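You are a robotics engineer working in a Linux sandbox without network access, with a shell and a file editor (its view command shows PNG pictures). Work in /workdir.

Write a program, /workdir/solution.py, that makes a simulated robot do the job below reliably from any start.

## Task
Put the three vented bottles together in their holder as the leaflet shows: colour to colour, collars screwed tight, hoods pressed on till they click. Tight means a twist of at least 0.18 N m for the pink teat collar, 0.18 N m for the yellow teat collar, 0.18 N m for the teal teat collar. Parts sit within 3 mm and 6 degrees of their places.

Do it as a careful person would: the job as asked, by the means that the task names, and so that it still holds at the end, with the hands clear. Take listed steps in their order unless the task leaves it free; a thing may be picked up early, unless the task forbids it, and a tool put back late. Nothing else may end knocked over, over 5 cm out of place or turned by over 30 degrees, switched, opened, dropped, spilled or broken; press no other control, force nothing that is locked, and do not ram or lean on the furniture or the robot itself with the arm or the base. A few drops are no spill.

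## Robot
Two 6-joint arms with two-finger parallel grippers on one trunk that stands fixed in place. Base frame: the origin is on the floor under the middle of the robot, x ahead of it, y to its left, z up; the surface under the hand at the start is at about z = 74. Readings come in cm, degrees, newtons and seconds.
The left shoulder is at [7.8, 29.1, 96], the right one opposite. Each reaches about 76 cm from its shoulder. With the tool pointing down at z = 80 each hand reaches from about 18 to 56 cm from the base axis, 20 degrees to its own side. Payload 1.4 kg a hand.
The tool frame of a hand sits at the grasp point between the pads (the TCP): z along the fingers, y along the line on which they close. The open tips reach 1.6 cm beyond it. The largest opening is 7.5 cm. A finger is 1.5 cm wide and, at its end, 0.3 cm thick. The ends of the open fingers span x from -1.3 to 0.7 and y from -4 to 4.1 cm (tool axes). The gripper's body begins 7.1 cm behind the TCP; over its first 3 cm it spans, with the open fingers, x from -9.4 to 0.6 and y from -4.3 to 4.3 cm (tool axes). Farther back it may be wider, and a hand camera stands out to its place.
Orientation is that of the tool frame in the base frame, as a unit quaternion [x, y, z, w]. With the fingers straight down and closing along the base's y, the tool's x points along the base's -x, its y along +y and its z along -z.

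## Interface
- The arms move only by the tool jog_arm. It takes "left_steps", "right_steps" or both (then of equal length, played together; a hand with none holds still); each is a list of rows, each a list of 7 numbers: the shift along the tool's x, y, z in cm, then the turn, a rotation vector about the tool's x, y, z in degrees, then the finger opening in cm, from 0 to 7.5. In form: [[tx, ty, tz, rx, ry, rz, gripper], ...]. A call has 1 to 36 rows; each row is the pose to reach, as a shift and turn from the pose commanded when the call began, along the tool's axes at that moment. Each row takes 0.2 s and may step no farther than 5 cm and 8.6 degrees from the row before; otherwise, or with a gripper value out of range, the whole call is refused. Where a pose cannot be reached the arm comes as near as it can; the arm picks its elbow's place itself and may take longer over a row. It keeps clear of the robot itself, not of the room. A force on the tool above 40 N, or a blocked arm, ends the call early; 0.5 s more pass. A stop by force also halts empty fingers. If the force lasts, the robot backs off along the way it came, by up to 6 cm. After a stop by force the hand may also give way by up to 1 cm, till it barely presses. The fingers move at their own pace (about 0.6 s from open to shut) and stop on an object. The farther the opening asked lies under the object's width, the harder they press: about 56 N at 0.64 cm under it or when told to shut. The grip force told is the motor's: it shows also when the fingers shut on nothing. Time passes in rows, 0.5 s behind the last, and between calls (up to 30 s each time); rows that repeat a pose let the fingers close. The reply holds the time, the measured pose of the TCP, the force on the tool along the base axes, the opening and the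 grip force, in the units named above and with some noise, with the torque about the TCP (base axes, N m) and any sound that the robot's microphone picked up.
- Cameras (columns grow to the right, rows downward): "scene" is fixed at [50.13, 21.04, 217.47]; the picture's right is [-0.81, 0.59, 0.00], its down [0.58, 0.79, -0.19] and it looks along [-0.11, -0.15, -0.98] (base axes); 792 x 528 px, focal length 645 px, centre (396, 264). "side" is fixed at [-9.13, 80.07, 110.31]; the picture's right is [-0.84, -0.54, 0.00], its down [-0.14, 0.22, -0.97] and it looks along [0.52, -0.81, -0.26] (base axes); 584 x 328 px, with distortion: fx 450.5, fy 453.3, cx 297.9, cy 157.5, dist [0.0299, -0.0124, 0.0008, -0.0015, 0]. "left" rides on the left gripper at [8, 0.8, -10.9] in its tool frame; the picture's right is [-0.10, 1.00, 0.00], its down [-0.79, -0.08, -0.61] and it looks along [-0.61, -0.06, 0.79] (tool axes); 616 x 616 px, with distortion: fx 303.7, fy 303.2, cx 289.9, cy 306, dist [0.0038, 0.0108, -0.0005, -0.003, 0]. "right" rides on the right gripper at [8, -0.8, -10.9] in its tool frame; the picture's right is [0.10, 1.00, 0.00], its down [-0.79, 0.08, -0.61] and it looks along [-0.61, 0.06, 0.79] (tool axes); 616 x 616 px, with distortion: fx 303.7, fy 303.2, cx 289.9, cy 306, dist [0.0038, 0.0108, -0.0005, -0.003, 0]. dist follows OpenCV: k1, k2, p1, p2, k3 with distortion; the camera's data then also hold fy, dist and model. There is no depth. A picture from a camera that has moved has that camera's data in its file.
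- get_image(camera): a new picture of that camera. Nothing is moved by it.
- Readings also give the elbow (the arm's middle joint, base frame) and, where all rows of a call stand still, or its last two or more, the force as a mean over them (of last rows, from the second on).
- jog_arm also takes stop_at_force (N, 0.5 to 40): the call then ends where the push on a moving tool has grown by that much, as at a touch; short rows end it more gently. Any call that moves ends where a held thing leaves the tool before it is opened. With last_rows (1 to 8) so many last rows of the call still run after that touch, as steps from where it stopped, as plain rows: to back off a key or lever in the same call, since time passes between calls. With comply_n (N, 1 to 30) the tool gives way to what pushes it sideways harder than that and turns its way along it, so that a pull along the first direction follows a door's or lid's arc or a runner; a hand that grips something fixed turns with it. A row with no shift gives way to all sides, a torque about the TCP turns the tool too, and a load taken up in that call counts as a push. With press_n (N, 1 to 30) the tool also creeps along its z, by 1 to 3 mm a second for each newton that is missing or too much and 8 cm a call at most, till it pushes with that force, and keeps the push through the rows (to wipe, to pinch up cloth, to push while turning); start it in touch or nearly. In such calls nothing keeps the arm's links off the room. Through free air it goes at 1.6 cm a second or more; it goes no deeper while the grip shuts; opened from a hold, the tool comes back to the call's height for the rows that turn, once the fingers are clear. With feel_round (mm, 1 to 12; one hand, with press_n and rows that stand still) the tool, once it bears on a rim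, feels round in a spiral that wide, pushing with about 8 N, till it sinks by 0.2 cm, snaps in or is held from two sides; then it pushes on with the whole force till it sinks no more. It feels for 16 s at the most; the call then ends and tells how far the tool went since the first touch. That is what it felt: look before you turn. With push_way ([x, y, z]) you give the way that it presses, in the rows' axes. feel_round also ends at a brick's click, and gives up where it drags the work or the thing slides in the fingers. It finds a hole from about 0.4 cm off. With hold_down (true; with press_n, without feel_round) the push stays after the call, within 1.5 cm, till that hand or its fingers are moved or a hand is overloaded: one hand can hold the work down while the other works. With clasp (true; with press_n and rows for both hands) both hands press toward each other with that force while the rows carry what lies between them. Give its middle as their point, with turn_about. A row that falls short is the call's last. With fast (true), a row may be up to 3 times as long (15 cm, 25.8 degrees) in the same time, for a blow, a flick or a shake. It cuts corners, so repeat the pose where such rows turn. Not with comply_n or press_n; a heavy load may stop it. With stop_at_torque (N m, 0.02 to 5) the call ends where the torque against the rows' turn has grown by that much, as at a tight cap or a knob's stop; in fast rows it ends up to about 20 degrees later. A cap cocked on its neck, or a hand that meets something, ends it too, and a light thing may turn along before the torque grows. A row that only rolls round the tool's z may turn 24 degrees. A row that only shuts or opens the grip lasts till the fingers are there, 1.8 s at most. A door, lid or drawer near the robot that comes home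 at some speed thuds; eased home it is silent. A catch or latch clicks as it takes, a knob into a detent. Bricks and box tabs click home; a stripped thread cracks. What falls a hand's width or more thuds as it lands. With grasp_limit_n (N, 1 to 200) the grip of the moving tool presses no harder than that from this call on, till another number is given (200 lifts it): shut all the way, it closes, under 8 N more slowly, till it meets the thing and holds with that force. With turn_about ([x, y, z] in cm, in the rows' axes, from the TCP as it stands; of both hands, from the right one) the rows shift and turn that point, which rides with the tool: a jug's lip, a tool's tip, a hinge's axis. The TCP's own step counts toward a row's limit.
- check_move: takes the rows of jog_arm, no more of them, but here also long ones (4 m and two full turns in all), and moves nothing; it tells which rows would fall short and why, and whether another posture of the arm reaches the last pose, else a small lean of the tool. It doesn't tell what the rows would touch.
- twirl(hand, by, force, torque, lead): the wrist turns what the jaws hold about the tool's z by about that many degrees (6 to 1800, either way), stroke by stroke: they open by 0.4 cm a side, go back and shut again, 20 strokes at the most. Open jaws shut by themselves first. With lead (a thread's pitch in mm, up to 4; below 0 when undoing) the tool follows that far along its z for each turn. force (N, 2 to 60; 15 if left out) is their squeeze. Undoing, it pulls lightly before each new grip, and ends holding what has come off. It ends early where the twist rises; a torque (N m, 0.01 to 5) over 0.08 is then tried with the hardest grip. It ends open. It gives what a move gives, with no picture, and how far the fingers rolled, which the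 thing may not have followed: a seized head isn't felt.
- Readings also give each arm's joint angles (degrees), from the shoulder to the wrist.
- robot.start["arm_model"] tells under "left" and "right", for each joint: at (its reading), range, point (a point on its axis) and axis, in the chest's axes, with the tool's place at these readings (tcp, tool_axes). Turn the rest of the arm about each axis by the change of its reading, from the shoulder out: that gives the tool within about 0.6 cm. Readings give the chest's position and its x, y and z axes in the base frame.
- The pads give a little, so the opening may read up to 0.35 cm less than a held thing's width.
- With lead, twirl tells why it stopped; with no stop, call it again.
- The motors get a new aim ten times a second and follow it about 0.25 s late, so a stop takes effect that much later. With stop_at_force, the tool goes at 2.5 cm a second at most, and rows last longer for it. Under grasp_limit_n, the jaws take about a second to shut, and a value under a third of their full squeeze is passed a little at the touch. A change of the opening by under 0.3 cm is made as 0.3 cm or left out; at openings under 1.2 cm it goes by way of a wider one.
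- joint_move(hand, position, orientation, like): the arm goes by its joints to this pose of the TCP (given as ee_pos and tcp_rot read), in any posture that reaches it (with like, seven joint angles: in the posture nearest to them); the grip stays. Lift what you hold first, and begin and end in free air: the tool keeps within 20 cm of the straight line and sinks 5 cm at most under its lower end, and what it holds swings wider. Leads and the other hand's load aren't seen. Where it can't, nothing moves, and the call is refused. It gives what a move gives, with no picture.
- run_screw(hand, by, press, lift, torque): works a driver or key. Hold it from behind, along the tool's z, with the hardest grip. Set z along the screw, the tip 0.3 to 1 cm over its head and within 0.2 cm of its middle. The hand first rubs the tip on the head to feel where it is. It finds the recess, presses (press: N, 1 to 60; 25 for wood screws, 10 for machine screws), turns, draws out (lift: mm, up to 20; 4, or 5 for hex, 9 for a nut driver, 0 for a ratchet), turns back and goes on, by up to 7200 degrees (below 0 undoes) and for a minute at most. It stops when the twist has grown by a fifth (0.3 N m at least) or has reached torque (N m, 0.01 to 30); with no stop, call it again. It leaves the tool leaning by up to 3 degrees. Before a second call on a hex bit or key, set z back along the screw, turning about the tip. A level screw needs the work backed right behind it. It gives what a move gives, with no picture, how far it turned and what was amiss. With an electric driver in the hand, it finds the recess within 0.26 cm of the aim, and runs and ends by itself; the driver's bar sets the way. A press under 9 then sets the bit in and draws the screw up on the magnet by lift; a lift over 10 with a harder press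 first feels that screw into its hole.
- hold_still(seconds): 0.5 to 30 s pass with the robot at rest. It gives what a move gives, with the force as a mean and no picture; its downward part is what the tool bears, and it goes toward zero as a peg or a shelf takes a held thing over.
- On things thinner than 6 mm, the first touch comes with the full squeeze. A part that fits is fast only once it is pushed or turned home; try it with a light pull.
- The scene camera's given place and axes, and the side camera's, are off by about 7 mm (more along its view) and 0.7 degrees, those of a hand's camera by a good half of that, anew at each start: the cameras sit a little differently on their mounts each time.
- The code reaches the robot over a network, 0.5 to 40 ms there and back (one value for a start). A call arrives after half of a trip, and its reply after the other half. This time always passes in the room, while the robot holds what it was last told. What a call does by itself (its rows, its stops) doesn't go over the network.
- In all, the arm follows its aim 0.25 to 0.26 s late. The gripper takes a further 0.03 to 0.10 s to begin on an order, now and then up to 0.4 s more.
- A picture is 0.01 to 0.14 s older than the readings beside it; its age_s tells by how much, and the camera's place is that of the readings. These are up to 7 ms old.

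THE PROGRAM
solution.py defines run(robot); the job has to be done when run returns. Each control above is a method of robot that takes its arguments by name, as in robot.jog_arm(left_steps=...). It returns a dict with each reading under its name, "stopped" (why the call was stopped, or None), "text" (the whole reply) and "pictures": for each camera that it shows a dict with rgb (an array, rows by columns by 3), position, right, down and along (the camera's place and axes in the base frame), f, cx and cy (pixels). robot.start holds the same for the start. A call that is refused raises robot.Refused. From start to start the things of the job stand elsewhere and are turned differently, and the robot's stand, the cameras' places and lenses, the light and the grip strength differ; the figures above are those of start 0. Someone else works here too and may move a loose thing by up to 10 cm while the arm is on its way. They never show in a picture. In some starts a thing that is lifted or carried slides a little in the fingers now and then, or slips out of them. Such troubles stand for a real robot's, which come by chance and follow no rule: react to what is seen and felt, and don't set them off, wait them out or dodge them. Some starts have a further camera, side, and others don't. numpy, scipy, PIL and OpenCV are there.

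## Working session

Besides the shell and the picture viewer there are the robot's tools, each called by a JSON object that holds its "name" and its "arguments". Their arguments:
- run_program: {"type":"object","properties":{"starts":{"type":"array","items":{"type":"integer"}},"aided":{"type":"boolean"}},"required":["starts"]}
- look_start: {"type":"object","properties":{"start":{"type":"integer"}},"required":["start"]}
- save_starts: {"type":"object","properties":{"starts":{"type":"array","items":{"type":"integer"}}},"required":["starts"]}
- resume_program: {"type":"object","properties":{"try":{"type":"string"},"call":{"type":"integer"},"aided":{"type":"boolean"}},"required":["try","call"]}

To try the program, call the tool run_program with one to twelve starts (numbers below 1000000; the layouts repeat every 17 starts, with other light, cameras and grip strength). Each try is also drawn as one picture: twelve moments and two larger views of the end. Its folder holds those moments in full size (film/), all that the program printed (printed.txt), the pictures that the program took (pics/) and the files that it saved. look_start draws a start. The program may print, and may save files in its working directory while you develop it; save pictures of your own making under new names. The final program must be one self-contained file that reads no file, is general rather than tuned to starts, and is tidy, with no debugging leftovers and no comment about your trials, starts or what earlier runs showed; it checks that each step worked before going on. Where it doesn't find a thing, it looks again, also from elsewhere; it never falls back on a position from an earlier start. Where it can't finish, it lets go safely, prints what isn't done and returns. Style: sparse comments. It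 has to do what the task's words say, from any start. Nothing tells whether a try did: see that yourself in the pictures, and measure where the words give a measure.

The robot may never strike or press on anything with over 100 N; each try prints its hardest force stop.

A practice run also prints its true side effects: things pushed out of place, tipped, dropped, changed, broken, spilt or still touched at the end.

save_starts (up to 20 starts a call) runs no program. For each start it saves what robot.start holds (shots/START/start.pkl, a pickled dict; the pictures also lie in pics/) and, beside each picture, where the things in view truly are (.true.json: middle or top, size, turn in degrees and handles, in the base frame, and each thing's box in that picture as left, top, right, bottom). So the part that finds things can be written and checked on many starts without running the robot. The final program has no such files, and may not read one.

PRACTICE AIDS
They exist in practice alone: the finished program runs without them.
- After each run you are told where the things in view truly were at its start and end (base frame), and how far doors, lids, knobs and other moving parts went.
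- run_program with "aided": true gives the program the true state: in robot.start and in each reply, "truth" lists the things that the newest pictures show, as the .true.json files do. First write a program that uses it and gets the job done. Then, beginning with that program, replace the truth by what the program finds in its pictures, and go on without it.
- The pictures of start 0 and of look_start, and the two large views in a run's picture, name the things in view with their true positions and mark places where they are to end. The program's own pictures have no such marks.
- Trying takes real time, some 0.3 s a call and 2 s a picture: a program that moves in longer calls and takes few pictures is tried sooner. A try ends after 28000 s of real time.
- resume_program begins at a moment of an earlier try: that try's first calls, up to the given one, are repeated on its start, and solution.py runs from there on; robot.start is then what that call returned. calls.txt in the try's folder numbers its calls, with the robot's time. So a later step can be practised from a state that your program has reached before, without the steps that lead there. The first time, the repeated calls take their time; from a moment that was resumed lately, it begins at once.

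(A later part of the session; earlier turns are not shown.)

```bash
cd /workdir/dev; cat p4_arm.py p5_rig.py
```

```text
# ---------------------------------------------------------------- the arms

JOINTS = [0, 1, 3, 4, 5, 6]
PIVOT = np.array([40.0, 0.0, 80.0])
# Joint zeros, shift and turn of the arm's foot, sag of the three lifting joints, camera mount.
ERROR_SPREAD = np.array([2, 2.5, 2.5, 5, 3, 3] + [2.5, 2.5, 1.5, 1.5, 1.5, 2.5] + [0.6] * 3 + [0.06] * 3 + [0.15] * 3)
STIFFNESS = np.array([80, 80, 80, 10, 10, 10.0])
FINGER_BACK = np.array([[0.6, 0.32], [0, 0.42], [-0.6, 0.52], [-1.2, 0.61], [-2, 0.9], [-5, 2.11]])


def finger_outline(width):
    """Outer front edge and inner rear edge of each finger, in the tool frame."""
    outline = []
    for side in (-1, 1):
        def outer(z):
            return np.stack([0.62 - 0.016 * z, side * (width / 2 + np.interp(-z, -FINGER_BACK[:, 0], FINGER_BACK[:, 1])), z], 1)

        def inner(z):
            return np.stack([np.interp(-z, [-0.3, 0.5, 3.5], [-1.41, -2.18, -4.71]), side * (width / 2 - 0.056 - 0.05 * z), z], 1)

        for edge, z, out in ((outer, np.linspace(0.5, -4.9, 28), side), (inner, np.linspace(0.2, -3.4, 20), -side)):
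            outline.append((edge(z), edge(z - 0.05) - edge(z + 0.05), np.tile([0, out, 0], (len(z), 1)), "finger"))
    return outline


class Arm:
    """Kinematics of one arm, as its motors tell them and as they truly are."""

    def __init__(self, name, start):
        model, chest = start["arm_model"][name], np.array(start["chest position"])
        self.name = name
        self.side = 1 if name == "left" else -1
        self.zero = np.array(model["at"], float)[JOINTS]
        self.limits = np.array(model["range"], float)[JOINTS]
        self.points = np.array(model["point"], float)[JOINTS] + chest
        self.directions = unit(np.array(model["axis"], float)[JOINTS])
        self.tip = np.array(model["tcp"]) + chest
        self.tip_axes = Rotation.from_matrix(np.array(model["tool_axes"]).T).as_matrix()
        self.error = np.zeros(len(ERROR_SPREAD))
        self.width = OPEN
        self.held = self.hold = self.span = None
        self.parked = self.adrift = False
        self.parking = np.array([28.0, self.side * 40, 101]), attitude(self.side * 20, 5)
        self.barred = []
        self.update(start)
        self.aim = self.goal = self.joints
        self.drag, self.sag, self.trim = np.zeros((3, 6))
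        self.friction = np.array([0.22, 0.78, 0.58, 0.43, 0.45, 0.44])
        view = View(start["pictures"][name])
        position, axes = self.chain(self.joints)[:2]
        self.mount = axes.T @ (view.position - position), axes.T @ view.axes
        self.given_mount = self.mount

    def update(self, reply):
        self.read = (np.array(reply[self.name + "_ee_pos"], float),
                     Rotation.from_quat(reply[self.name + "_tcp_rot"]).as_matrix())
        angles = np.array(reply[self.name + "_joint angles"], float)[JOINTS]
        position, _, points, directions = self.chain(angles)
        slopes = np.radians(np.cross(directions, position - points).T)
        self.joints = angles + slopes.T @ np.linalg.solve(slopes @ slopes.T + 0.04 * np.eye(3), self.read[0] - position)
        self.opening = float(reply[self.name + "_width"])
        self.squeeze = float(reply[self.name + "_grasp_force"])
        self.force = np.array(reply[self.name + "_ft_force"], float)
        self.torque = np.array(reply[self.name + "_wrist_torque"], float)
        if self.held:
            position, axes = self.tool()
            self.held.foot, self.held.axis = position + axes @ self.hold[0], axes @ self.hold[1]

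    def learn(self, steps):
        """Adapts the friction and sag of the joints to where a free move, ending in these steps, came to rest."""
        lag = np.clip(self.goal - self.joints, -1, 1) * (steps * self.drag > 1.5) * (np.abs(self.drag) > 0.99)
        self.friction = np.clip(self.friction + 0.12 * lag * self.drag, 0.1, 2.5)
        self.sag = self.sag + 0.08 * lag

    def take(self, part, foot, axis):
        """Notes that this part, now at this pose, rides with the tool."""
        position, axes = self.tool()
        self.held, self.hold, self.span = part, (axes.T @ (foot - position), axes.T @ axis), self.opening
        part.foot, part.axis = foot, axis

    def slipped(self):
        return self.held and self.opening < self.span - 0.45

    def carrying(self, foot, heading):
        """The tool pose that stands the held part upright on this point."""
        axes = attitude(heading, 25)
        axes = upright(axes @ self.hold[1]).T @ axes
        return foot - axes @ self.hold[0], axes

    def chain(self, joints):
        axes, shift, points, directions = np.eye(3), np.zeros(3), [], []
        for point, direction, angle in zip(self.points, self.directions, joints - self.zero):
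            points.append(axes @ point + shift)
            directions.append(axes @ direction)
            axes = axes @ rot(direction * angle)
            shift = points[-1] - axes @ point
        return axes @ self.tip + shift, axes @ self.tip_axes, np.array(points), np.array(directions)

    def true_chain(self, joints, error=None):
        error = self.error if error is None else error
        upper, fore, hand = np.radians(np.cumsum(joints[1:4]))
        loads = np.array([np.sin(upper) + np.sin(fore), np.sin(fore), np.sin(hand)])
        position, axes, points, directions = self.chain(joints + error[:6] + np.r_[0, error[12:15] * loads, 0, 0])
        turn = rot(error[9:12])
        shift = PIVOT - turn @ PIVOT + error[6:9]
        return turn @ position + shift, turn @ axes, points @ turn.T + shift, directions @ turn.T

    def give(self, joints, push):
        """How far the joints yield, in degrees, when the fingertips push with this force."""
        position, axes, points, directions = self.true_chain(joints)
        return np.degrees(np.cross(directions, position + axes[:, 2] - points) @ push / 100 / STIFFNESS)

    def tool(self, joints=None, error=None):
        return self.true_chain(self.joints if joints is None else joints, error)[:2]

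    def camera(self, joints=None, error=None):
        error = self.error if error is None else error
        position, axes = self.tool(joints, error)
        return position + axes @ (self.mount[0] + error[15:18]), axes @ rot(error[18:21]) @ self.mount[1]

    def finger(self, side):
        """One finger as convex sets of corners, in the tool frame."""
        tip = [[0.65, -0.1, 1.7], [-0.7, -0.1, 1.7], [0.65, 0.35, 1.7], [-1.5, -0.1, 0.3], [-2.5, -0.1, -1.2],
               [0.7, 0.65, -1.2]]
        root = [[0.7, 0.65, -1.2], [-1.5, -0.1, 0.3], [-7, -0.1, -6.3], [0.75, -0.1, -7], [0.75, 2.45, -7],
                [0.7, 2.45, -5.6]]
        return [(np.array(shape) + [0, self.opening / 2, 0]) * [1, side, 1] for shape in (tip, root)]

    def mark(self, view):
        """Gives a picture of this hand its true pose, and masks what the gripper hides."""
        body = np.array(list(itertools.product([0.8], (-6.5, 6.5), (-6.3, -11))))
        view.hide([view.project(shape, *self.mount) for shape in [body] + self.finger(-1) + self.finger(1)], 2)
        view.position, view.axes = self.camera()

    def screen(self, view):
        """Masks what this hand hides of its load in the other hand's picture."""
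        position, axes = self.tool()
        body = np.array(list(itertools.product((-9.4, 0.8), (-4.5, 4.5), (-7, -14))))
        shapes = [body] + self.finger(np.sign((view.position - position) @ axes[:, 1]))
        view.hide([view.project(shape @ axes.T + position) for shape in shapes], 3)

    def azimuth(self, position):
        return bearing(position - self.points[0])

    def distance(self, position):
        return np.linalg.norm((position - self.points[0])[:2])

    def penalty(self, position, axes):
        """The extra cost of a pose that is close to those in which something went wrong."""
        return sum(6 for at, facing in self.barred
                   if np.linalg.norm(at - position) < 8 and np.linalg.norm(rotvec(facing.T @ axes)) < 12)

    def solve(self, position, axes, guess=None, margin=3.0):
        """Joint readings at which the tool truly has this pose, or None."""
        if guess is None:
            azimuth = self.azimuth(position)
            guess = [-self.side * azimuth, 25, 90, 65 - tilt_of(-axes[:, 2]), 90,
                     self.side * wrap(heading_of(axes) - azimuth)]
        joints = np.array(guess, float)
        for _ in range(30):
            at, facing, points, directions = self.true_chain(joints)
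            miss = np.r_[position - at, 20 * cv2.Rodrigues(axes @ facing.T)[0].ravel()]
            if np.abs(miss).max() < 0.003:
                free = min((joints - self.limits[:, 0]).min(), (self.limits[:, 1] - joints).min())
                return joints if free > margin and joints[2] > 25 else None
            slopes = np.vstack([np.cross(directions, at - points).T, 20 * directions.T])
            step = np.degrees(np.linalg.solve(slopes.T @ slopes + 0.3 * np.eye(6), slopes.T @ miss))
            joints += step * min(1, 25 / np.abs(step).max())
            joints[2] = max(joints[2], 15)
        return None

    def fit_mount(self, views):
        """Finds how the camera sits on the hand from the open fingers in its pictures."""
        blend = View({"rgb": np.mean([view.rgb for view in views], 0), "position": self.given_mount[0],
                      **dict(zip(("right", "down", "along"), self.given_mount[1].T)),
                      "f": views[0].focal[0], "fy": views[0].focal[1], "dist": views[0].dist,
                      "cx": views[0].centre[0], "cy": views[0].centre[1]})
        level = np.log(cv2.GaussianBlur(2.5 * blend.rgb.max(2) - 1.5 * blend.rgb.min(2), (0, 0), 0.7) + 20)
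        blend.maps["finger"] = -level
        outline = finger_outline(OPEN)
        points, outward = (np.concatenate([part[k] for part in outline]) for k in (0, 2))
        rise = cv2.Sobel(cv2.GaussianBlur(level, (0, 0), 2), -1, 1, 0)
        shifts = np.stack(np.meshgrid(*[np.arange(-1.3, 1.31, 0.13)] * 3), -1).reshape(-1, 3)
        scores = (blend.sample(rise, blend.project(points[None] - shifts[:, None])) * outward[:, 1]).sum(1)

        def pose(x):
            return blend.position + x[:3], rot(x[3:]) @ blend.axes

        x, _, matched, _ = fit_outline(blend, lambda x: outline, lambda x, p: blend.project(p, *pose(x)),
                                       np.r_[shifts[scores.argmax()], 0, 0, 0], [0.5] * 3 + [0.25] * 3, (5, 3, 2, 2))
        if matched < 0.5:
            raise Trouble(f"the {self.name} camera does not show its fingers clearly")
        self.mount = pose(x)

    def fit_error(self, sights, middle):
        """Fits the arm's errors to camera poses measured on the holder; returns each sight's misfit."""
        play = np.diag([0.06] * 3 + [0.12] * 3) ** 2
        scales = [np.linalg.inv(np.linalg.cholesky(4 * cover + play)) for *_, cover in sights]

        def misfit(scaled):
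            rows = []
            for (joints, position, axes, _), scale in zip(sights, scales):
                at, facing = self.camera(joints, scaled * ERROR_SPREAD)
                turn = axes @ facing.T
                rows.append(scale @ np.r_[position - middle - turn @ (at - middle), rotvec(turn)])
            return np.r_[np.ravel(rows), scaled]

        result = least_squares(misfit, self.error / ERROR_SPREAD, max_nfev=8)
        self.error = result.x * ERROR_SPREAD
        return np.linalg.norm(result.fun[:-len(ERROR_SPREAD)].reshape(-1, 6), axis=1)


# ---------------------------------------------------------------- moving and looking

class Rig:
    def __init__(self, robot):
        self.robot = robot
        self.left, self.right = Arm("left", robot.start), Arm("right", robot.start)
        self.arms = (self.left, self.right)
        self.holder = None
        self.heard = ""

    def call(self, tool, **arguments):
        reply = getattr(self.robot, tool)(**arguments)
        for arm in self.arms:
            arm.update(reply)
        self.heard += " ".join(line for line in reply["text"].splitlines() if "heard" in line)
        return reply

    def jog(self, arm, rows, **options):
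        """Plays rows, and tells why they stopped short, if they did; the measured pose is then the commanded one."""
        reply = self.call("jog_arm", **{arm.name + "_steps": rows}, **options)
        reason = reply["stopped"] or ("out of reach" if "out of reach" in reply["text"] else None)
        if reason:
            arm.aim = arm.joints
            self.left.adrift = self.right.adrift = True
        return reason

    def rows(self, arm, aims):
        origin, facing = arm.chain(arm.aim)[:2]
        poses = [arm.chain(aim)[:2] for aim in aims]
        return [[*map(float, facing.T @ (at - origin)), *map(float, rotvec(facing.T @ axes)), float(arm.width)]
                for at, axes in poses]

    def play(self, arm, goals, pushes=0.0):
        """Moves through joint angles, leading each joint by its friction and by what it yields to a push."""
        aims, last, trail = [], arm.aim, [arm.goal, *goals]
        arm.parked = False
        for goal, push in zip(goals, np.broadcast_to(pushes, len(goals))):
            arm.drag, arm.goal = np.clip(arm.drag + (goal - arm.goal) / 0.25, -1, 1), goal
            aim = goal + arm.drag * arm.friction + arm.sag + arm.trim + arm.give(goal, -push * UP)
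            (p0, r0), (p1, r1) = arm.chain(last)[:2], arm.chain(aim)[:2]
            count = int(max(np.linalg.norm(p1 - p0) / 4.8, np.linalg.norm(rotvec(r0.T @ r1)) / 8.3)) + 1
            aims += [last + (aim - last) * k / count for k in range(1, count + 1)]
            last = aim
        for first in range(0, len(aims), 36):
            chunk = aims[first:first + 36]
            reason = self.jog(arm, self.rows(arm, chunk))
            if reason:
                arm.goal = trail[max(np.abs(np.array(trail) - arm.joints).max(1).argmin() - 2, 0)]
                arm.barred.append(arm.tool(goals[-1]))
                raise Trouble(f"the {arm.name} hand stopped short: {reason}")
            arm.aim = chunk[-1]
        if arm.slipped():
            raise Trouble(f"the {arm.held} has slipped")

    def settle(self, arm, position, axes, tolerance=0.1):
        """Comes down on a pose, and again until friction lets the tool rest close to it."""
        goal, high = arm.solve(position, axes, margin=0.5), arm.solve(position + 0.3 * UP, axes, margin=0.5)
        if goal is None or high is None:
            raise Trouble(f"the {arm.name} hand cannot reach {np.round(position)}")
        back = np.where(goal - high < -0.03, -1, 1) * np.clip(5 * np.abs(goal - high), 0.8, 4)
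        for _ in range(5):
            self.play(arm, [goal - back * share for share in (1, 1, 0.6, 0.25, 0, 0)])
            note('      settle', arm.tool()[0] - position, arm.trim)  #D
            if np.linalg.norm((arm.tool()[0] - position) * [1, 1, 0.4]) < tolerance:
                break
            arm.trim = arm.trim + 0.6 * np.clip(goal - arm.joints, -1, 1)

    def anchor(self, arm):
        """After a stop, returns to the last good goal by a call that needs no knowledge of the present command."""
        if arm.adrift:
            arm.adrift, (at, facing) = False, arm.chain(arm.goal)[:2]
            self.call("joint_move", hand=arm.name, position=at.tolist(), like=np.insert(arm.goal, 2, 0).tolist(),
                      orientation=Rotation.from_matrix(facing).as_quat().tolist())
            arm.aim, arm.drag = arm.goal, np.zeros(6)

    def passable(self, arm, path):
        """Whether the robot, which keeps clear of itself, lets the arm follow this path."""
        aims = path + np.sign(np.diff(path, axis=0, prepend=path[:1])) * arm.friction + arm.sag
        rows = self.rows(arm, aims[::-1][::len(aims) // 36 + 1][::-1])
        return "fall short" not in self.robot.check_move(**{arm.name + "_steps": rows})["text"]

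    def route(self, arm, start, position, axes, step=3.5, turn=6.5):
        """Joint angles along a way that swings round the shoulder from these joint angles to a pose."""
        goal = arm.solve(position, axes, margin=0.5)
        if goal is None:
            raise Trouble(f"the {arm.name} hand cannot reach {np.round(position)}")
        ends, tilts = [], []
        for at, facing in (arm.tool(start), (position, axes)):
            azimuth = arm.azimuth(at)
            heading = azimuth + wrap(heading_of(facing) - azimuth)
            ends.append(np.array([azimuth, arm.distance(at), at[2], heading]))
            tilts.append(rot([0, 0, -heading]) @ facing)
        change, tilt = ends[1] - ends[0], rotvec(tilts[1] @ tilts[0].T)
        length = np.linalg.norm([np.radians(change[0]) * max(ends[0][1], ends[1][1]), *change[1:3]])
        count = int(1.25 * max(length / step, np.hypot(change[3], np.linalg.norm(tilt)) / turn)) + 1
        path, joints = [], start
        for k in range(1, count):
            share = k / count - 0.25 * np.sin(2 * np.pi * k / count) / (2 * np.pi)
            azimuth, radius, height, heading = ends[0] + share * change
            at = np.r_[arm.points[0][:2] + radius * rot([0, 0, azimuth])[:2, 0], height]
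            found = arm.solve(at, rot([0, 0, heading]) @ rot(share * tilt) @ tilts[0], joints, margin=0.5)
            joints = joints + (goal - joints) / (count - k + 1) if found is None else found
            path.append(joints)
        return path + [goal]

    def follow(self, arm, path):
        """A long move through free air."""
        steps = path[-1] - ([arm.goal] + path)[-min(4, len(path) + 1)]
        arm.trim = np.zeros(6)
        self.play(arm, path + path[-1:])
        arm.learn(steps)

    def move(self, arm, position, axes):
        self.anchor(arm)
        self.follow(arm, self.route(arm, arm.goal, np.asarray(position, float), axes))

    def creep(self, arm, position, axes, step=1.0, push=0.0):
        """A short, slow move that may end in a downward push."""
        path = self.route(arm, arm.goal, position, axes, step, 3 * step)
        self.play(arm, path + path[-1:] * 2, [0] * len(path) + [push] * 2)

    def rise(self, arm, height, step=1.5):
        """Goes straight up, as far as the arm can."""
        position, axes = arm.tool(arm.goal)
        for lift in np.arange(height, 0, -0.5):
            if arm.solve(position + lift * UP, axes, arm.goal, margin=0.5) is not None:
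                return self.creep(arm, position + lift * UP, axes, step)

    def grip(self, arm, width, force=200):
        arm.width = width
        self.jog(arm, [[0, 0, 0, 0, 0, 0, float(width)]] * 2, grasp_limit_n=force)

    def look(self, arm):
        view = View(self.robot.get_image(camera=arm.name)["pictures"][arm.name])
        arm.mark(view)
        return view

    def overview(self):
        return View(self.robot.get_image(camera="scene")["pictures"]["scene"])

    def viewpoint(self, arm, target, height, offset, lean, angle):
        """A tool pose at this height from which the camera sees the target at this angle beyond the tool's z."""
        heading = arm.azimuth(target) + offset
        axes = attitude(heading, lean)
        lens = axes @ arm.mount[0]
        back = (height + lens[2] - target[2]) * np.tan(np.radians(lean + angle))
        position = np.r_[target[:2] - back * rot([0, 0, heading])[:2, 0] - lens[:2], height]
        return position, axes

    def calibrate(self, arm):
        """Learns the arm's errors from views of the holder in varied postures."""
        middle = on_holder(self.holder, [0, 0, 0])
        shots = []
        for height, offset, lean, angle in ((97, 0, 12, 22), (93, 0, 30, 10), (92, 45, 22, 15), (92, 75, 8, 18),
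                                            (90, 0, 12, 20), (92, -75, 8, 18), (92, -45, 22, 15), (90, 0, 42, 12),
                                            (96, 0, 22, 22)):
            for extra in (0, 6, 12):
                position, axes = self.viewpoint(arm, middle, height, offset, lean + extra, angle)
                if arm.solve(position, axes, margin=7) is not None:
                    self.move(arm, position, axes)
                    shots.append((self.look(arm), arm.joints))
                    break
        arm.fit_mount([view for view, _ in shots])
        sights, misfits = [], []
        for view, joints in shots + shots:
            view.position, view.axes = arm.camera(joints)
            poses = (camera_from_holder(view.vivid(gain), self.holder, 3 if sights else 11) for gain in GAINS)
            seen = next(filter(None, poses), None)
            if seen:
                sights = [sight for sight in sights if sight[0] is not joints] + [(joints, *seen)]
                misfits = arm.fit_error(sights, middle)
        note(arm.name, 'calibration', len(shots), misfits, arm.error, arm.mount[0] - arm.given_mount[0])  #D
        return len(misfits) >= 5 and np.median(misfits) < 4 and misfits.max() < 10
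```

```bash
cd /workdir/dev; cat p6_parts.py p1_geom.py
```

```text
# ---------------------------------------------------------------- the parts

class Kind(NamedTuple):
    profile: list  # (radius, height, paint from here on); "own" stands for the part's own colour
    rest: float  # height of its foot where it waits
    seat: float  # height of its foot once it is set in place
    rim: float  # height of what its foot has to pass over on the way there
    poise: float  # height of its foot for the last lining up
    play: float  # how far off it may be then
    pinch: float  # where it is gripped, above its foot
    opening: float
    squeeze: float
    width: float  # what the jaws read on it


BOTTLE = Kind([(0, 0, "pale"), (2.18, 0, "pale"), (2.4, 0.3, "pale"), (2.42, 5.6, "own"), (2.42, 7.8, "pale"),
               (2.39, 8.05, "pale"), (1.77, 8.8, "pale"), (1.77, 10.38, "pale"), (0, 10.38, "pale")],
              TABLE, TABLE + 1.1, HOLDER_TOP, HOLDER_TOP + 1, 0.14, 6.4, OPEN, 25, 4.6)
VENT = Kind([(0, 0, "own"), (0.36, 0, "own"), (0.36, 6.0, "own"), (1.2, 7.6, "own"), (1.2, 8.48, "own"),
             (1.71, 8.48, "own"), (1.71, 8.67, "own"), (0.9, 8.67, "own"), (0.9, 10.04, "own"), (0, 10.04, "own")],
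            TABLE + 1.2, TABLE + 3.0, TABLE + 11.5, TABLE + 12.5, 0.25, 9.5, 3.0, 18, 1.66)
COLLAR = Kind([(0, 0, "own"), (2.24, 0, "own"), (2.24, 1.35, "own"), (1.93, 1.45, "own"), (1.92, 2.0, "own"),
               (1.44, 2.0, "pale"), (1.49, 2.53, "pale"), (1.34, 3.08, "pale"), (0.86, 3.78, "pale"),
               (0.53, 4.22, "pale"), (0.59, 4.74, "pale"), (0.35, 5.15, "pale"), (0, 5.15, "pale")],
              TABLE, TABLE + 10.85, TABLE + 13.1, TABLE + 12.2, 0.08, 1.0, 7.0, 30, 4.35)
HOOD = Kind([(0, 0, "own"), (2.24, 0, "own"), (2.18, 2.43, "own"), (1.8, 4.2, "own"), (1.33, 4.6, "own"),
             (0, 4.6, "own")],
            TABLE, TABLE + 11.7, TABLE + 15.5, TABLE + 16.5, 0.18, 1.6, 7.0, 25, 4.25)
KINDS = {"bottle": BOTTLE, "vent": VENT, "collar": COLLAR, "hood": HOOD}
STAND_TOP = TABLE + 9.7


class Part:
    def __init__(self, name, colour):
        self.name, self.colour = name, colour
        self.paint = "blue" if name == "vent" else colour
        self.profile = self.kind.profile
        self.foot, self.axis = None, UP
        self.home = self.last = None
        self.placed = self.fast = False
        self.turned = self.sunk = 0.0

    def __str__(self):
        return f"vent for the {self.colour} bottle" if self.kind is VENT else f"{self.colour} {self.name}"

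    @property
    def kind(self):
        return KINDS[self.name]

    @property
    def radius(self):
        return max(corner[0] for corner in self.profile)

    @property
    def height(self):
        return self.profile[-1][1]

    @property
    def level(self):
        """How far above its bottle's foot it sits."""
        return self.kind.seat - BOTTLE.seat - self.sunk

    def point(self, height):
        return self.foot + height * self.axis

    def at(self, foot, axis=UP):
        other = copy.copy(self)
        other.foot, other.axis = np.array(foot, float), axis
        return other

    def topped(self, top):
        """This part and another one that sits on it, as one turned body."""
        added = [(radius, height + top.level, top.paint if paint == "own" and top.kind is VENT else paint)
                 for radius, height, paint in top.profile[5 if top.kind is VENT else 1:]]
        kept = [corner for corner in self.profile if corner[1] < added[0][1] - 0.03]
        ledge = [(kept[-1][0], added[0][1], kept[-1][2])] if kept[-1][0] != added[0][0] else []
        whole = copy.copy(self)
        whole.profile = kept + ledge + added
        return whole


def contour(profile, colour, eye, gap=0.15):
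    """The edges that a turned part shows to an eye, in the part's frame, in the form fit_outline takes."""
    shape = np.array([corner[:2] for corner in profile], float)
    paints = [colour if corner[2] == "own" else corner[2] for corner in profile]
    steps = np.diff(shape, axis=0)
    normals = unit(steps[:, ::-1] * [1, -1])
    distance, towards = np.hypot(*eye[:2]) + 1e-6, np.arctan2(eye[1], eye[0])
    lift = normals[:, 0] * shape[:-1, 0] + normals[:, 1] * (shape[:-1, 1] - eye[2])
    spans = np.arccos(np.clip(lift / np.maximum(normals[:, 0] * distance, 1e-9), -1, 1))
    edges = []

    def add(radius, height, angles, tangent, normal, paint):
        radial = circle(1, 0, towards + angles)
        around = circle(1, 0, towards + angles + np.pi / 2)
        points = radial * np.reshape(radius, (-1, 1)) + np.reshape(height, (-1, 1)) * UP
        along = around if tangent is None else radial * tangent[0] + UP * tangent[1]
        edges.append((points, along, radial * normal[0] + UP * normal[1], paint))

    def arc(k, first, last, normal, paint):
        count = int((last - first) * shape[k, 0] / gap)
        if count:
            angles = first + (last - first) * (np.arange(count) + 0.5) / count
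            add(*shape[k], np.r_[angles, -angles], None, normal, paint)

    for k, (step, normal, span) in enumerate(zip(steps, normals, spans)):
        count = int(np.linalg.norm(step) / gap)
        if 0 < span < np.pi and count:
            run = np.tile(shape[k] + (np.arange(count)[:, None] + 0.5) / count * step, (2, 1))
            add(*run.T, np.repeat([span, -span], count), step, normal, paints[k])
        if k:
            if steps[k - 1, 0] * step[1] - steps[k - 1, 1] * step[0] > 0:
                paint = paints[k] if span > spans[k - 1] else paints[k - 1]
                arc(k, *sorted(spans[k - 1:k + 1]), normal + normals[k - 1], paint)
            if paints[k] != paints[k - 1]:
                paint, outward = (paints[k], -steps[k - 1]) if paints[k - 1] == "pale" else (paints[k - 1], step)
                arc(k, 0, min(spans[k - 1:k + 1]), outward, paint)
    outline = []
    for paint in sorted(set(paints)):
        group = [edge[:3] for edge in edges if edge[3] == paint]
        if group:
            points, tangents, outward = map(np.concatenate, zip(*group))
            rays = points[:, None] + unit(eye - points)[:, None] * np.arange(0.2, 7, 0.2)[:, None]
            inside = np.hypot(rays[..., 0], rays[..., 1]) < np.interp(rays[..., 2], shape[:, 1], shape[:, 0]) - 0.04
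            clear = ~inside.any(1)
            if clear.any():
                outline.append((points[clear], tangents[clear], outward[clear], paint))
    return outline


def slices(view, part, lowest=0.0):
    """The part as convex patches of the picture, the farthest first, each with its paint."""
    angles, axes = np.radians(np.arange(0, 360, 20)), upright(part.axis)
    profile = part.profile
    rings = view.project(np.array([circle(radius, height, angles) for radius, height, _ in profile]) @ axes.T + part.foot)
    patches = [(cv2.convexHull(np.round(8 * rings[k:k + 2]).astype(np.int32).reshape(-1, 2)), profile[k][2])
               for k in range(len(profile) - 1)
               if profile[k + 1][1] > profile[k][1] and part.point(profile[k + 1][1])[2] > lowest]
    return patches if (view.position - part.point(part.height / 2)) @ part.axis > 0 else patches[::-1]


def painted(view, part, lowest=0.0):
    """Rows and columns of the pixels in which the part shows its own colour."""
    patches = slices(view, part, lowest) or slices(view, part)
    corners = np.concatenate([patch for patch, _ in patches]).reshape(-1, 2) // 8
    low, high = np.clip(corners.min(0), 0, view.size - 1), np.clip(corners.max(0) + 2, 1, view.size)
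    canvas = np.zeros(np.maximum(high - low, 1)[::-1], np.uint8)
    for patch, paint in patches:
        cv2.fillConvexPoly(canvas, patch - 8 * low.astype(np.int32), int(paint == "own"), shift=3)
    rows, columns = np.nonzero(canvas)
    clear = view.hidden[rows + low[1], columns + low[0]] == 0
    return rows[clear] + low[1], columns[clear] + low[0]


def behind(view, parts):
    """The same picture, with all that these parts hide masked out."""
    view = copy.copy(view)
    view.hide([patch / 8 for part in parts if (part.point(part.height / 2) - view.position) @ view.axes[:, 2] > 6
               for patch, _ in slices(view, part)], 2)
    return view


def fit_part(view, part, spread, doubt, frame=np.eye(3), lowest=0.0, pivot=None, coloured=True):
    """Refines a part's pose by shifts along the frame's axes and turns about its first two.

    Edges below the lowest height are left out. Returns the moved part and how well its edges and, if asked, its
    colour match, from 0 to 1.
    """
    pivot = part.point(part.kind.pinch) if pivot is None else pivot
    facing = upright(part.axis)

    def pose(x):
        turn = rot(frame[:, :2] @ x[3:])
        return pivot + frame @ x[:3] + turn @ (part.foot - pivot), turn @ facing

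    def outline(x):
        foot, axes = pose(x)
        edges = contour(part.profile, part.paint, axes.T @ (view.position - foot))
        keeps = [edge[0] @ axes[2] + foot[2] > lowest for edge in edges]
        return [(*(array[keep] for array in edge[:3]), edge[3]) for edge, keep in zip(edges, keeps) if keep.any()]

    def place(x, points):
        foot, axes = pose(x)
        return view.project(points @ axes.T + foot)

    x, _, matched, shown = fit_outline(view, outline, place, np.zeros(5), spread, reaches_for(view, pivot, doubt))
    foot, axes = pose(x)
    moved = part.at(foot, axes[:, 2])
    patch = view.maps[part.paint][painted(view, moved, lowest)]
    filled = 1.0 if not coloured else patch.mean() if len(patch) > 10 else 0.0
    return moved, matched * min(1, shown / 0.35) * min(1, filled / 0.6)


def blobs(view, paint):
    """Patches of one colour, as the rows and columns of their pixels."""
    mask = ((view.maps[paint] > 0.5) & (view.hidden == 0)).astype(np.uint8)
    count, labels, stats, _ = cv2.connectedComponentsWithStats(cv2.morphologyEx(mask, cv2.MORPH_CLOSE, np.ones((3, 3))))
    return [np.nonzero(labels == k) for k in range(1, count) if stats[k, cv2.CC_STAT_AREA] >= 25]


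def overlap(first, second):
    common = len(np.intersect1d(first[0] * 4096 + first[1], second[0] * 4096 + second[1], assume_unique=True))
    return common / (len(first[0]) + len(second[0]) - common)


def cover(view, part, blob, lowest):
    """Slides a part sideways until its colour covers a blob; returns it and how far the two overlap."""
    def spot(pixels):
        return view.ground(np.array([pixels[1].mean(), pixels[0].mean()]), part.point(part.kind.pinch)[2])

    target = spot(blob)
    if target is None or not (10 < target[0] < 78 and abs(target[1]) < 62):
        return part, 0.0
    part = part.at(target - part.axis * part.kind.pinch, part.axis)
    for _ in range(3):
        pixels = painted(view, part, lowest)
        at = spot(pixels) if 0.25 < len(pixels[0]) / len(blob[0]) < 5 else None
        if at is None:
            return part, 0.0
        part = part.at(part.foot + target - at, part.axis)
    return part, overlap(painted(view, part, lowest), blob)


def reaches_for(view, point, doubt):
    """How far to look for edges, in pixels, in each round of a fit that starts this many cm off."""
    scale = view.focal[0] / np.linalg.norm(point - view.position)
    return np.maximum(doubt * scale * np.array([1, 0.7, 0.4, 0.2, 0, 0]), 2)


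def explain(view, part, blob):
    """The part, waiting upright where it best accounts for a blob, and the quality of that match."""
    lowest = STAND_TOP + 0.05 if part.kind is VENT else 0.0
    guess, share = cover(view, part.at([0, 0, part.kind.rest]), blob, lowest)
    if share < 0.2:
        return guess, 0.0
    fitted, quality = fit_part(view, guess, [2, 2, 0.1, 0.5, 0.5], 0.9, lowest=lowest)
    return fitted, quality * min(1, overlap(painted(view, fitted, lowest), blob) / 0.75)


# ---------------------------------------------------------------- keeping clear

def hand_balls(arm, width, laden=False):
    """The hand and what it holds as balls (x, y, z, radius) in the tool frame."""
    balls = [[x, side * (width / 2 + out), z, radius] for side in (-1, 1) for z, xs, out, radius in (
        (1.0, [0], 0.15, 0.5), (-0.5, [0, -1.5], 0.2, 0.6), (-2, [0, -1.5, -2.8], 0.35, 0.7),
        (-3.6, [-0.2, -2, -4], 0.7, 0.9), (-5.8, [-0.6, -3, -5.5, -8], 1.1, 1.3)) for x in xs]
    balls += [[x, y, -8, 1.5] for x in (-0.8, -4.4, -8) for y in (-3, 0, 3)]
    balls += [[-4.4, 0, z, 3.3] for z in (-11, -14, -17)] + [[-4.4, 0, -21, 5]]
    balls += [[8.6, 0.8 * arm.side, -11.7, 2], [5.5, 0, -12.5, 1.3], [2.5, 0, -13, 1.3]]
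    if laden and arm.held:
        foot, axis = arm.hold
        size = min(arm.held.radius, arm.held.height / 2)
        balls += [[*(foot + height * axis), size] for height in np.linspace(size - 0.5, arm.held.height - size, 4)]
    return np.array(balls)


def arm_balls(arm, chain):
    """The whole arm in one posture, as balls in the base frame."""
    position, axes, points, _ = chain
    balls = hand_balls(arm, max(arm.width, arm.opening), True)
    links = [np.linspace(np.r_[points[k], first], np.r_[points[k + 1], last], 8)
             for k, first, last in ((1, 5, 6), (2, 8, 5), (3, 4.5, 4.5))]
    return np.concatenate([np.c_[balls[:, :3] @ axes.T + position, balls[:, 3]], *links])


def arms_gap(arm, joints, other, other_joints):
    """The gap between the arms, truly or by the robot's own reckoning, whichever is less."""
    gaps = []
    for chain in (Arm.chain, Arm.true_chain):
        first, second = arm_balls(arm, chain(arm, joints))[:, None], arm_balls(other, chain(other, other_joints))
        gaps.append((np.linalg.norm(first[..., :3] - second[:, :3], axis=-1) - first[..., 3] - second[:, 3]).min())
    return min(gaps)


def trunk_gap(arm, joints):
    """How far the hand stays from the zone round the trunk that the robot will not enter, by its own reckoning."""
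    position, axes = arm.chain(joints)[:2]
    balls = hand_balls(arm, OPEN)
    return (box_gap(balls[:, :3] @ axes.T + position, [0, 0, 60], [16.5, 44, 26]) - balls[:, 3]).min()


def pinching(point, axes, offset=0.0):
    """The tool pose that has this point between the ends of the pads, or is offset from there away from the trunk."""
    return point - axes[:, 2] + offset * axes[0, 1] * axes[:, 1], axes


def box_gap(points, middle, half):
    return np.linalg.norm(np.maximum(np.abs(points - middle) - half, 0), axis=-1)


def cylinder_gap(points, foot, axis, radius, height):
    along = (points - foot) @ axis
    radial = np.linalg.norm(points - foot - along[..., None] * axis, axis=-1)
    return np.hypot(np.maximum(radial - radius, 0), np.maximum(np.abs(along - height / 2) - height / 2, 0))
"""Assembles three vented baby bottles in their holder: bottles, vent tubes, collars, hoods."""
import copy
import itertools
from typing import NamedTuple

import cv2
import numpy as np
from scipy.ndimage import gaussian_filter1d
from scipy.optimize import least_squares
from scipy.spatial.transform import Rotation

TABLE = 74.0
COLOURS = ("pink", "yellow", "teal")
UP = np.array([0.0, 0.0, 1.0])
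OPEN = 7.5


class Trouble(Exception):
    """A step did not work out."""


def rot(vector):
    return cv2.Rodrigues(np.radians(np.asarray(vector, float)))[0]


def rotvec(matrix):
    return Rotation.from_matrix(matrix).as_rotvec(degrees=True)


def unit(vector):
    return vector / np.linalg.norm(vector, axis=-1, keepdims=True)


def wrap(angle):
    return (angle + 180.0) % 360.0 - 180.0


def bearing(vector):
    return float(np.degrees(np.arctan2(vector[1], vector[0])))


def attitude(heading, lean):
    """Tool pointing down with level jaws, its tip leaning towards the heading."""
    return rot([0, 0, heading]) @ rot([0, -lean, 0]) @ np.diag([-1.0, 1.0, -1.0])


def heading_of(axes):
    return bearing(axes[:, 1]) - 90.0


def upright(axis):
    """The smallest turn that takes the vertical to this axis."""
    return rot(unit(np.array([-axis[1], axis[0] + 1e-12, 0])) * tilt_of(axis))


def tilt_of(axis):
    return float(np.degrees(np.arccos(np.clip(axis[2], -1, 1))))
```

```bash
cd /workdir; grep -n "" runs/039_start106/notes.txt | awk -F: '{print}' | grep -v settle | sed -n '/\[27[0-9]\]/,/\[345\]/p' | cut -c1-230 | head -90; echo; sed -n '295,304p' runs/039_start106/calls.txt | cut -c1-400
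```

```text
312:[270]       holder [ 0.02 -0.06  0.06] 0.81
313:[270]       stack pink [ 0.12  0.09 -0.06] [0. 0. 1.] 0.78 ERR [ 0.1   0.01 -0.07] tilt 0
314:[271]       side holder [0.4  0.06 0.  ] 0.84
315:[271]       stack pink [-0.03  0.    0.04] [ 0. -0.  1.] 0.85 ERR [0.08 0.02 0.03] tilt 0
316:[271]    check pink collar [-0.02 -0.06  0.06] 0.49 0.82 ERR [ 0.11 -0.05 -0.01] tilt 0
317:[271]    check pink collar [-0.12  0.07  0.12] 1.54 0.86 ERR [0.04 0.07 0.05] tilt 0
318:[271] MARK screw collar pink
319:[271]    screw left 20 70 43.84
320:[272]       way right [ 28. -40. 101.] 101 [(0.0)]
321:[274]       way left [42.76  6.34 93.14] 102 [(0.0)]
322:[276]       holder [0.46 0.38 0.3 ] 0.92
323:[276]       stack pink [0.03 0.01 0.02] [-0. -0.  1.] 0.82 ERR [ 0.06 -0.04  0.01] tilt 0
325:[280]    stroke 140.0 [-0.22 -0.28 -0.24] [-0.09 -0.04  0.05]
326:[284]    stroke 280.0 [-0.39 -0.45 -0.3 ] [-0.05  0.02  0.04]
327:[288]    stroke 420.0 [-0.32 -0.42 -0.46] [-0.03  0.01  0.09]
328:[292]    stroke 560.0 [-0.37 -0.51 -0.52] [-0.01  0.01  0.04]
329:[296]    stroke 660.0 [-0.04 -0.65 -0.7 ] [0.08 0.05 0.07]
330:[296] MARK run down pink
331:[298]       way left [ 32.26   6.15 102.04] 102 [(0.0)]
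332:[299] jog_arm stopped in row 7 (left hand): the held thing left the tool; the commanded pose is now the measured one
333:[299] TROUBLE the left hand stopped short: stopped in row 7 (left hand): the held thing left the tool; the commanded pose is now the measured one
334:[300]    TRUE pink teat collar [38.9, 10.7, 89.5] yaw -76.0 tilt 0 [86.9, 92.1]
335:[300]  left p [ 43.48   7.14 101.9 ] qerr [0. 0. 0. 0. 0. 0.] F [ 0.4 -1.4  1.1] T [0.   0.02 0.03] w 0.0 38.8
336:[300]  right p [ 27.73 -40.04 100.97] qerr [ 0.08  0.24  0.06 -0.3  -0.32 -0.35] F [0.2 0.1 0.4] T [ 0.03  0.   -0.01] w 6.99 0.0
337:[301]    feel pink bottle 0.0 [43.83  7.7  86.66] [43.46  6.9  75.1 ]
338:[304]       way left [ 28.  40. 101.] 101 [(0.0)]
339:[305]       way left [ 28.  40. 101.] 101 [(0.0)]
340:[306] MARK install bottle pink
341:[306]    plan pink bottle left [  0.4  -31.96  25.     0.  ] -31.67 44.01
342:[307]       way left [43.1   7.13 93.31] 101 [(0.0)]
343:[309]       holder [-0.25 -0.3  -0.13] 0.68
344:[309]    check pink bottle [-0.01  0.27  0.4 ] 5.49 0.17 ERR [ 3.2  -1.59 -2.2 ] tilt 0
345:[309] TROUBLE the pink bottle does not sit in its place
346:[309]    plan pink bottle left [  0.38 -32.15  25.     0.  ] -31.86 43.81
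347:[310]       way left [41.89  7.02 92.86] 93 [(0.0)]
348:[312]    pick pink bottle [ 0.82 -0.07 -0.12] 0.16 ERR [ 3.6  -1.85 -0.4 ] tilt 0
349:[314]       way left [ 33.  10. 101.] 101 [(0.0)]
350:[316]       at pink bottle None [] 
351:[316]       at yellow collar [ 29.87 -12.13  74.  ] [(0.86)] ERR [-0.5   2.12 -0.02] tilt 0
352:[316]       at teal collar [ 37.64 -22.35  74.  ] [(0.9)] ERR [ 0.34 -0.52 -0.02] tilt 0
353:[316]       at pink hood [ 52.79 -21.    74.  ] [(1.0)] ERR [ 0.5  -0.51  0.  ] tilt 0
354:[316]       at yellow hood [ 54.33 -38.95  74.  ] [(1.0)] ERR [ 0.6  -0.67  0.  ] tilt 0
355:[316]       at teal hood [ 61.24 -24.14  74.  ] [(1.0)] ERR [ 0.64 -0.47  0.  ] tilt 0
356:[317]       way left [ 28.  40. 101.] 101 [(0.0)]
357:[320]       way right [ 39.  -3. 101.] 101 [(0.0)]
358:[322]       at pink bottle None [(0.59)] 
359:[322]       at yellow collar [ 29.87 -12.13  74.  ] [(0.86)] ERR [-0.5   2.12 -0.02] tilt 0
360:[322]       at teal collar [ 37.64 -22.35  74.  ] [(0.9)] ERR [ 0.34 -0.52 -0.02] tilt 0
361:[322]       at pink hood [ 52.79 -21.    74.  ] [(1.0)] ERR [ 0.5  -0.51  0.  ] tilt 0
362:[322]       at yellow hood [ 54.33 -38.95  74.  ] [(1.0)] ERR [ 0.6  -0.67  0.  ] tilt 0
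363:[322]       at teal hood [ 61.24 -24.14  74.  ] [(1.0)] ERR [ 0.64 -0.47  0.  ] tilt 0
364:[323]       way right [ 28. -40. 101.] 101 [(0.0)]
365:[325]       way left [ 39.  24. 101.] 101 [(0.0)]
366:[327]       at pink bottle None [(0.59)] 
367:[327]       at yellow collar [ 29.87 -12.13  74.  ] [(0.86)] ERR [-0.5   2.12 -0.02] tilt 0
368:[327]       at teal collar [ 37.25 -21.58  74.  ] [(0.9), (0.89)] ERR [-0.04  0.25 -0.02] tilt 0
369:[327]       at pink hood [ 51.97 -19.89  74.  ] [(1.0), (0.92), (1.0)] ERR [-0.31  0.61  0.  ] tilt 0
370:[327]       at yellow hood [ 54.33 -38.95  74.  ] [(1.0)] ERR [ 0.6  -0.67  0.  ] tilt 0
371:[327]       at teal hood [ 60.2 -23.1  74. ] [(0.96), (1.0), (1.0)] ERR [-0.39  0.57  0.  ] tilt 0
372:[328]       way left [ 27.   3. 101.] 101 [(0.0)]
373:[330]       at pink bottle None [(0.59)] 
374:[330]       at yellow collar [ 30.58 -14.29  74.  ] [(0.86), (0.8)] ERR [ 0.21 -0.05 -0.02] tilt 0
375:[330]       at teal collar [ 37.38 -21.74  74.  ] [(0.9), (0.89), (0.84)] ERR [ 0.09  0.09 -0.02] tilt 0
376:[330]       at pink hood [ 52.21 -20.17  74.  ] [(1.0), (0.92), (1.0), (1.0)] ERR [-0.07  0.32  0.  ] tilt 0
377:[330]       at yellow hood [ 54.33 -38.95  74.  ] [(1.0)] ERR [ 0.6  -0.67  0.  ] tilt 0
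378:[330]       at teal hood [ 60.46 -23.34  74.  ] [(0.96), (1.0), (1.0), (0.9)] ERR [-0.13  0.33  0.  ] tilt 0
379:[331]       way left [ 45.  10. 101.] 101 [(0.0)]
380:[333]       at pink bottle None [(0.59)] 
381:[333]       at yellow collar [ 30.58 -14.25  74.  ] [(0.86), (0.8), (0.91)] ERR [ 0.21 -0.   -0.02] tilt 0
382:[333]       at teal collar [ 37.39 -21.75  74.  ] [(0.9), (0.89), (0.84), (0.83)] ERR [ 0.1   0.07 -0.02] tilt 0
383:[333]       at pink hood [ 52.26 -20.19  74.  ] [(1.0), (0.92), (1.0), (1.0), (1.0)] ERR [-0.03  0.31  0.  ] tilt 0
384:[333]       at yellow hood [ 53.89 -38.39  74.  ] [(1.0), (0.93)] ERR [ 0.16 -0.1   0.  ] tilt 0
385:[333]       at teal hood [ 60.46 -23.34  74.  ] [(0.96), (1.0), (1.0), (0.9)] ERR [-0.13  0.33  0.  ] tilt 0
386:[334]       way left [ 28.  40. 101.] 101 [(0.0)]
387:[336]       way right [ 39. -10. 101.] 101 [(0.0)]
388:[338]       at pink bottle [39.98 11.78 74.  ] [(0.59), (0.56)] ERR [-0.14  3.31 -3.71] tilt 0
389:[338]       at yellow collar [ 30.52 -14.23  74.  ] [(0.86), (0.8), (0.91), (0.36)] ERR [ 0.14  0.01 -0.02] tilt 0
390:[338]       at teal collar [ 37.39 -21.75  74.  ] [(0.9), (0.89), (0.84), (0.83)] ERR [ 0.1   0.07 -0.02] tilt 0
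391:[338]       at pink hood [ 52.26 -20.19  74.  ] [(1.0), (0.92), (1.0), (1.0), (1.0)] ERR [-0.03  0.31  0.  ] tilt 0
392:[338]       at yellow hood [ 53.89 -38.39  74.  ] [(1.0), (0.93)] ERR [ 0.16 -0.1   0.  ] tilt 0
393:[338]       at teal hood [ 60.46 -23.34  74.  ] [(0.96), (1.0), (1.0), (0.9)] ERR [-0.13  0.33  0.  ] tilt 0
394:[338]    plan pink bottle left [  0.38 -28.51  25.     0.  ] -28.21 38.56
395:[339]       way right [ 28. -40. 101.] 101 [(0.0)]
396:[341]       way left [39.6  11.99 91.41] 101 [(0.0)]
397:[343]    pick pink bottle [ 0.21 -0.52 -0.42] 0.03 ERR [ 0.1   2.82 -2.17] tilt 0
398:[345]       way left [ 33.  17. 101.] 101 [(0.0)]

295 481.5 s jog_arm
296 487.0 s jog_arm
297 489.4 s jog_arm
298 489.4 s check_move
299 491.6 s jog_arm
300 491.7 s get_image
301 492.6 s jog_arm
302 493.9 s jog_arm
303 494.8 s joint_move
304 494.8 s check_move
```

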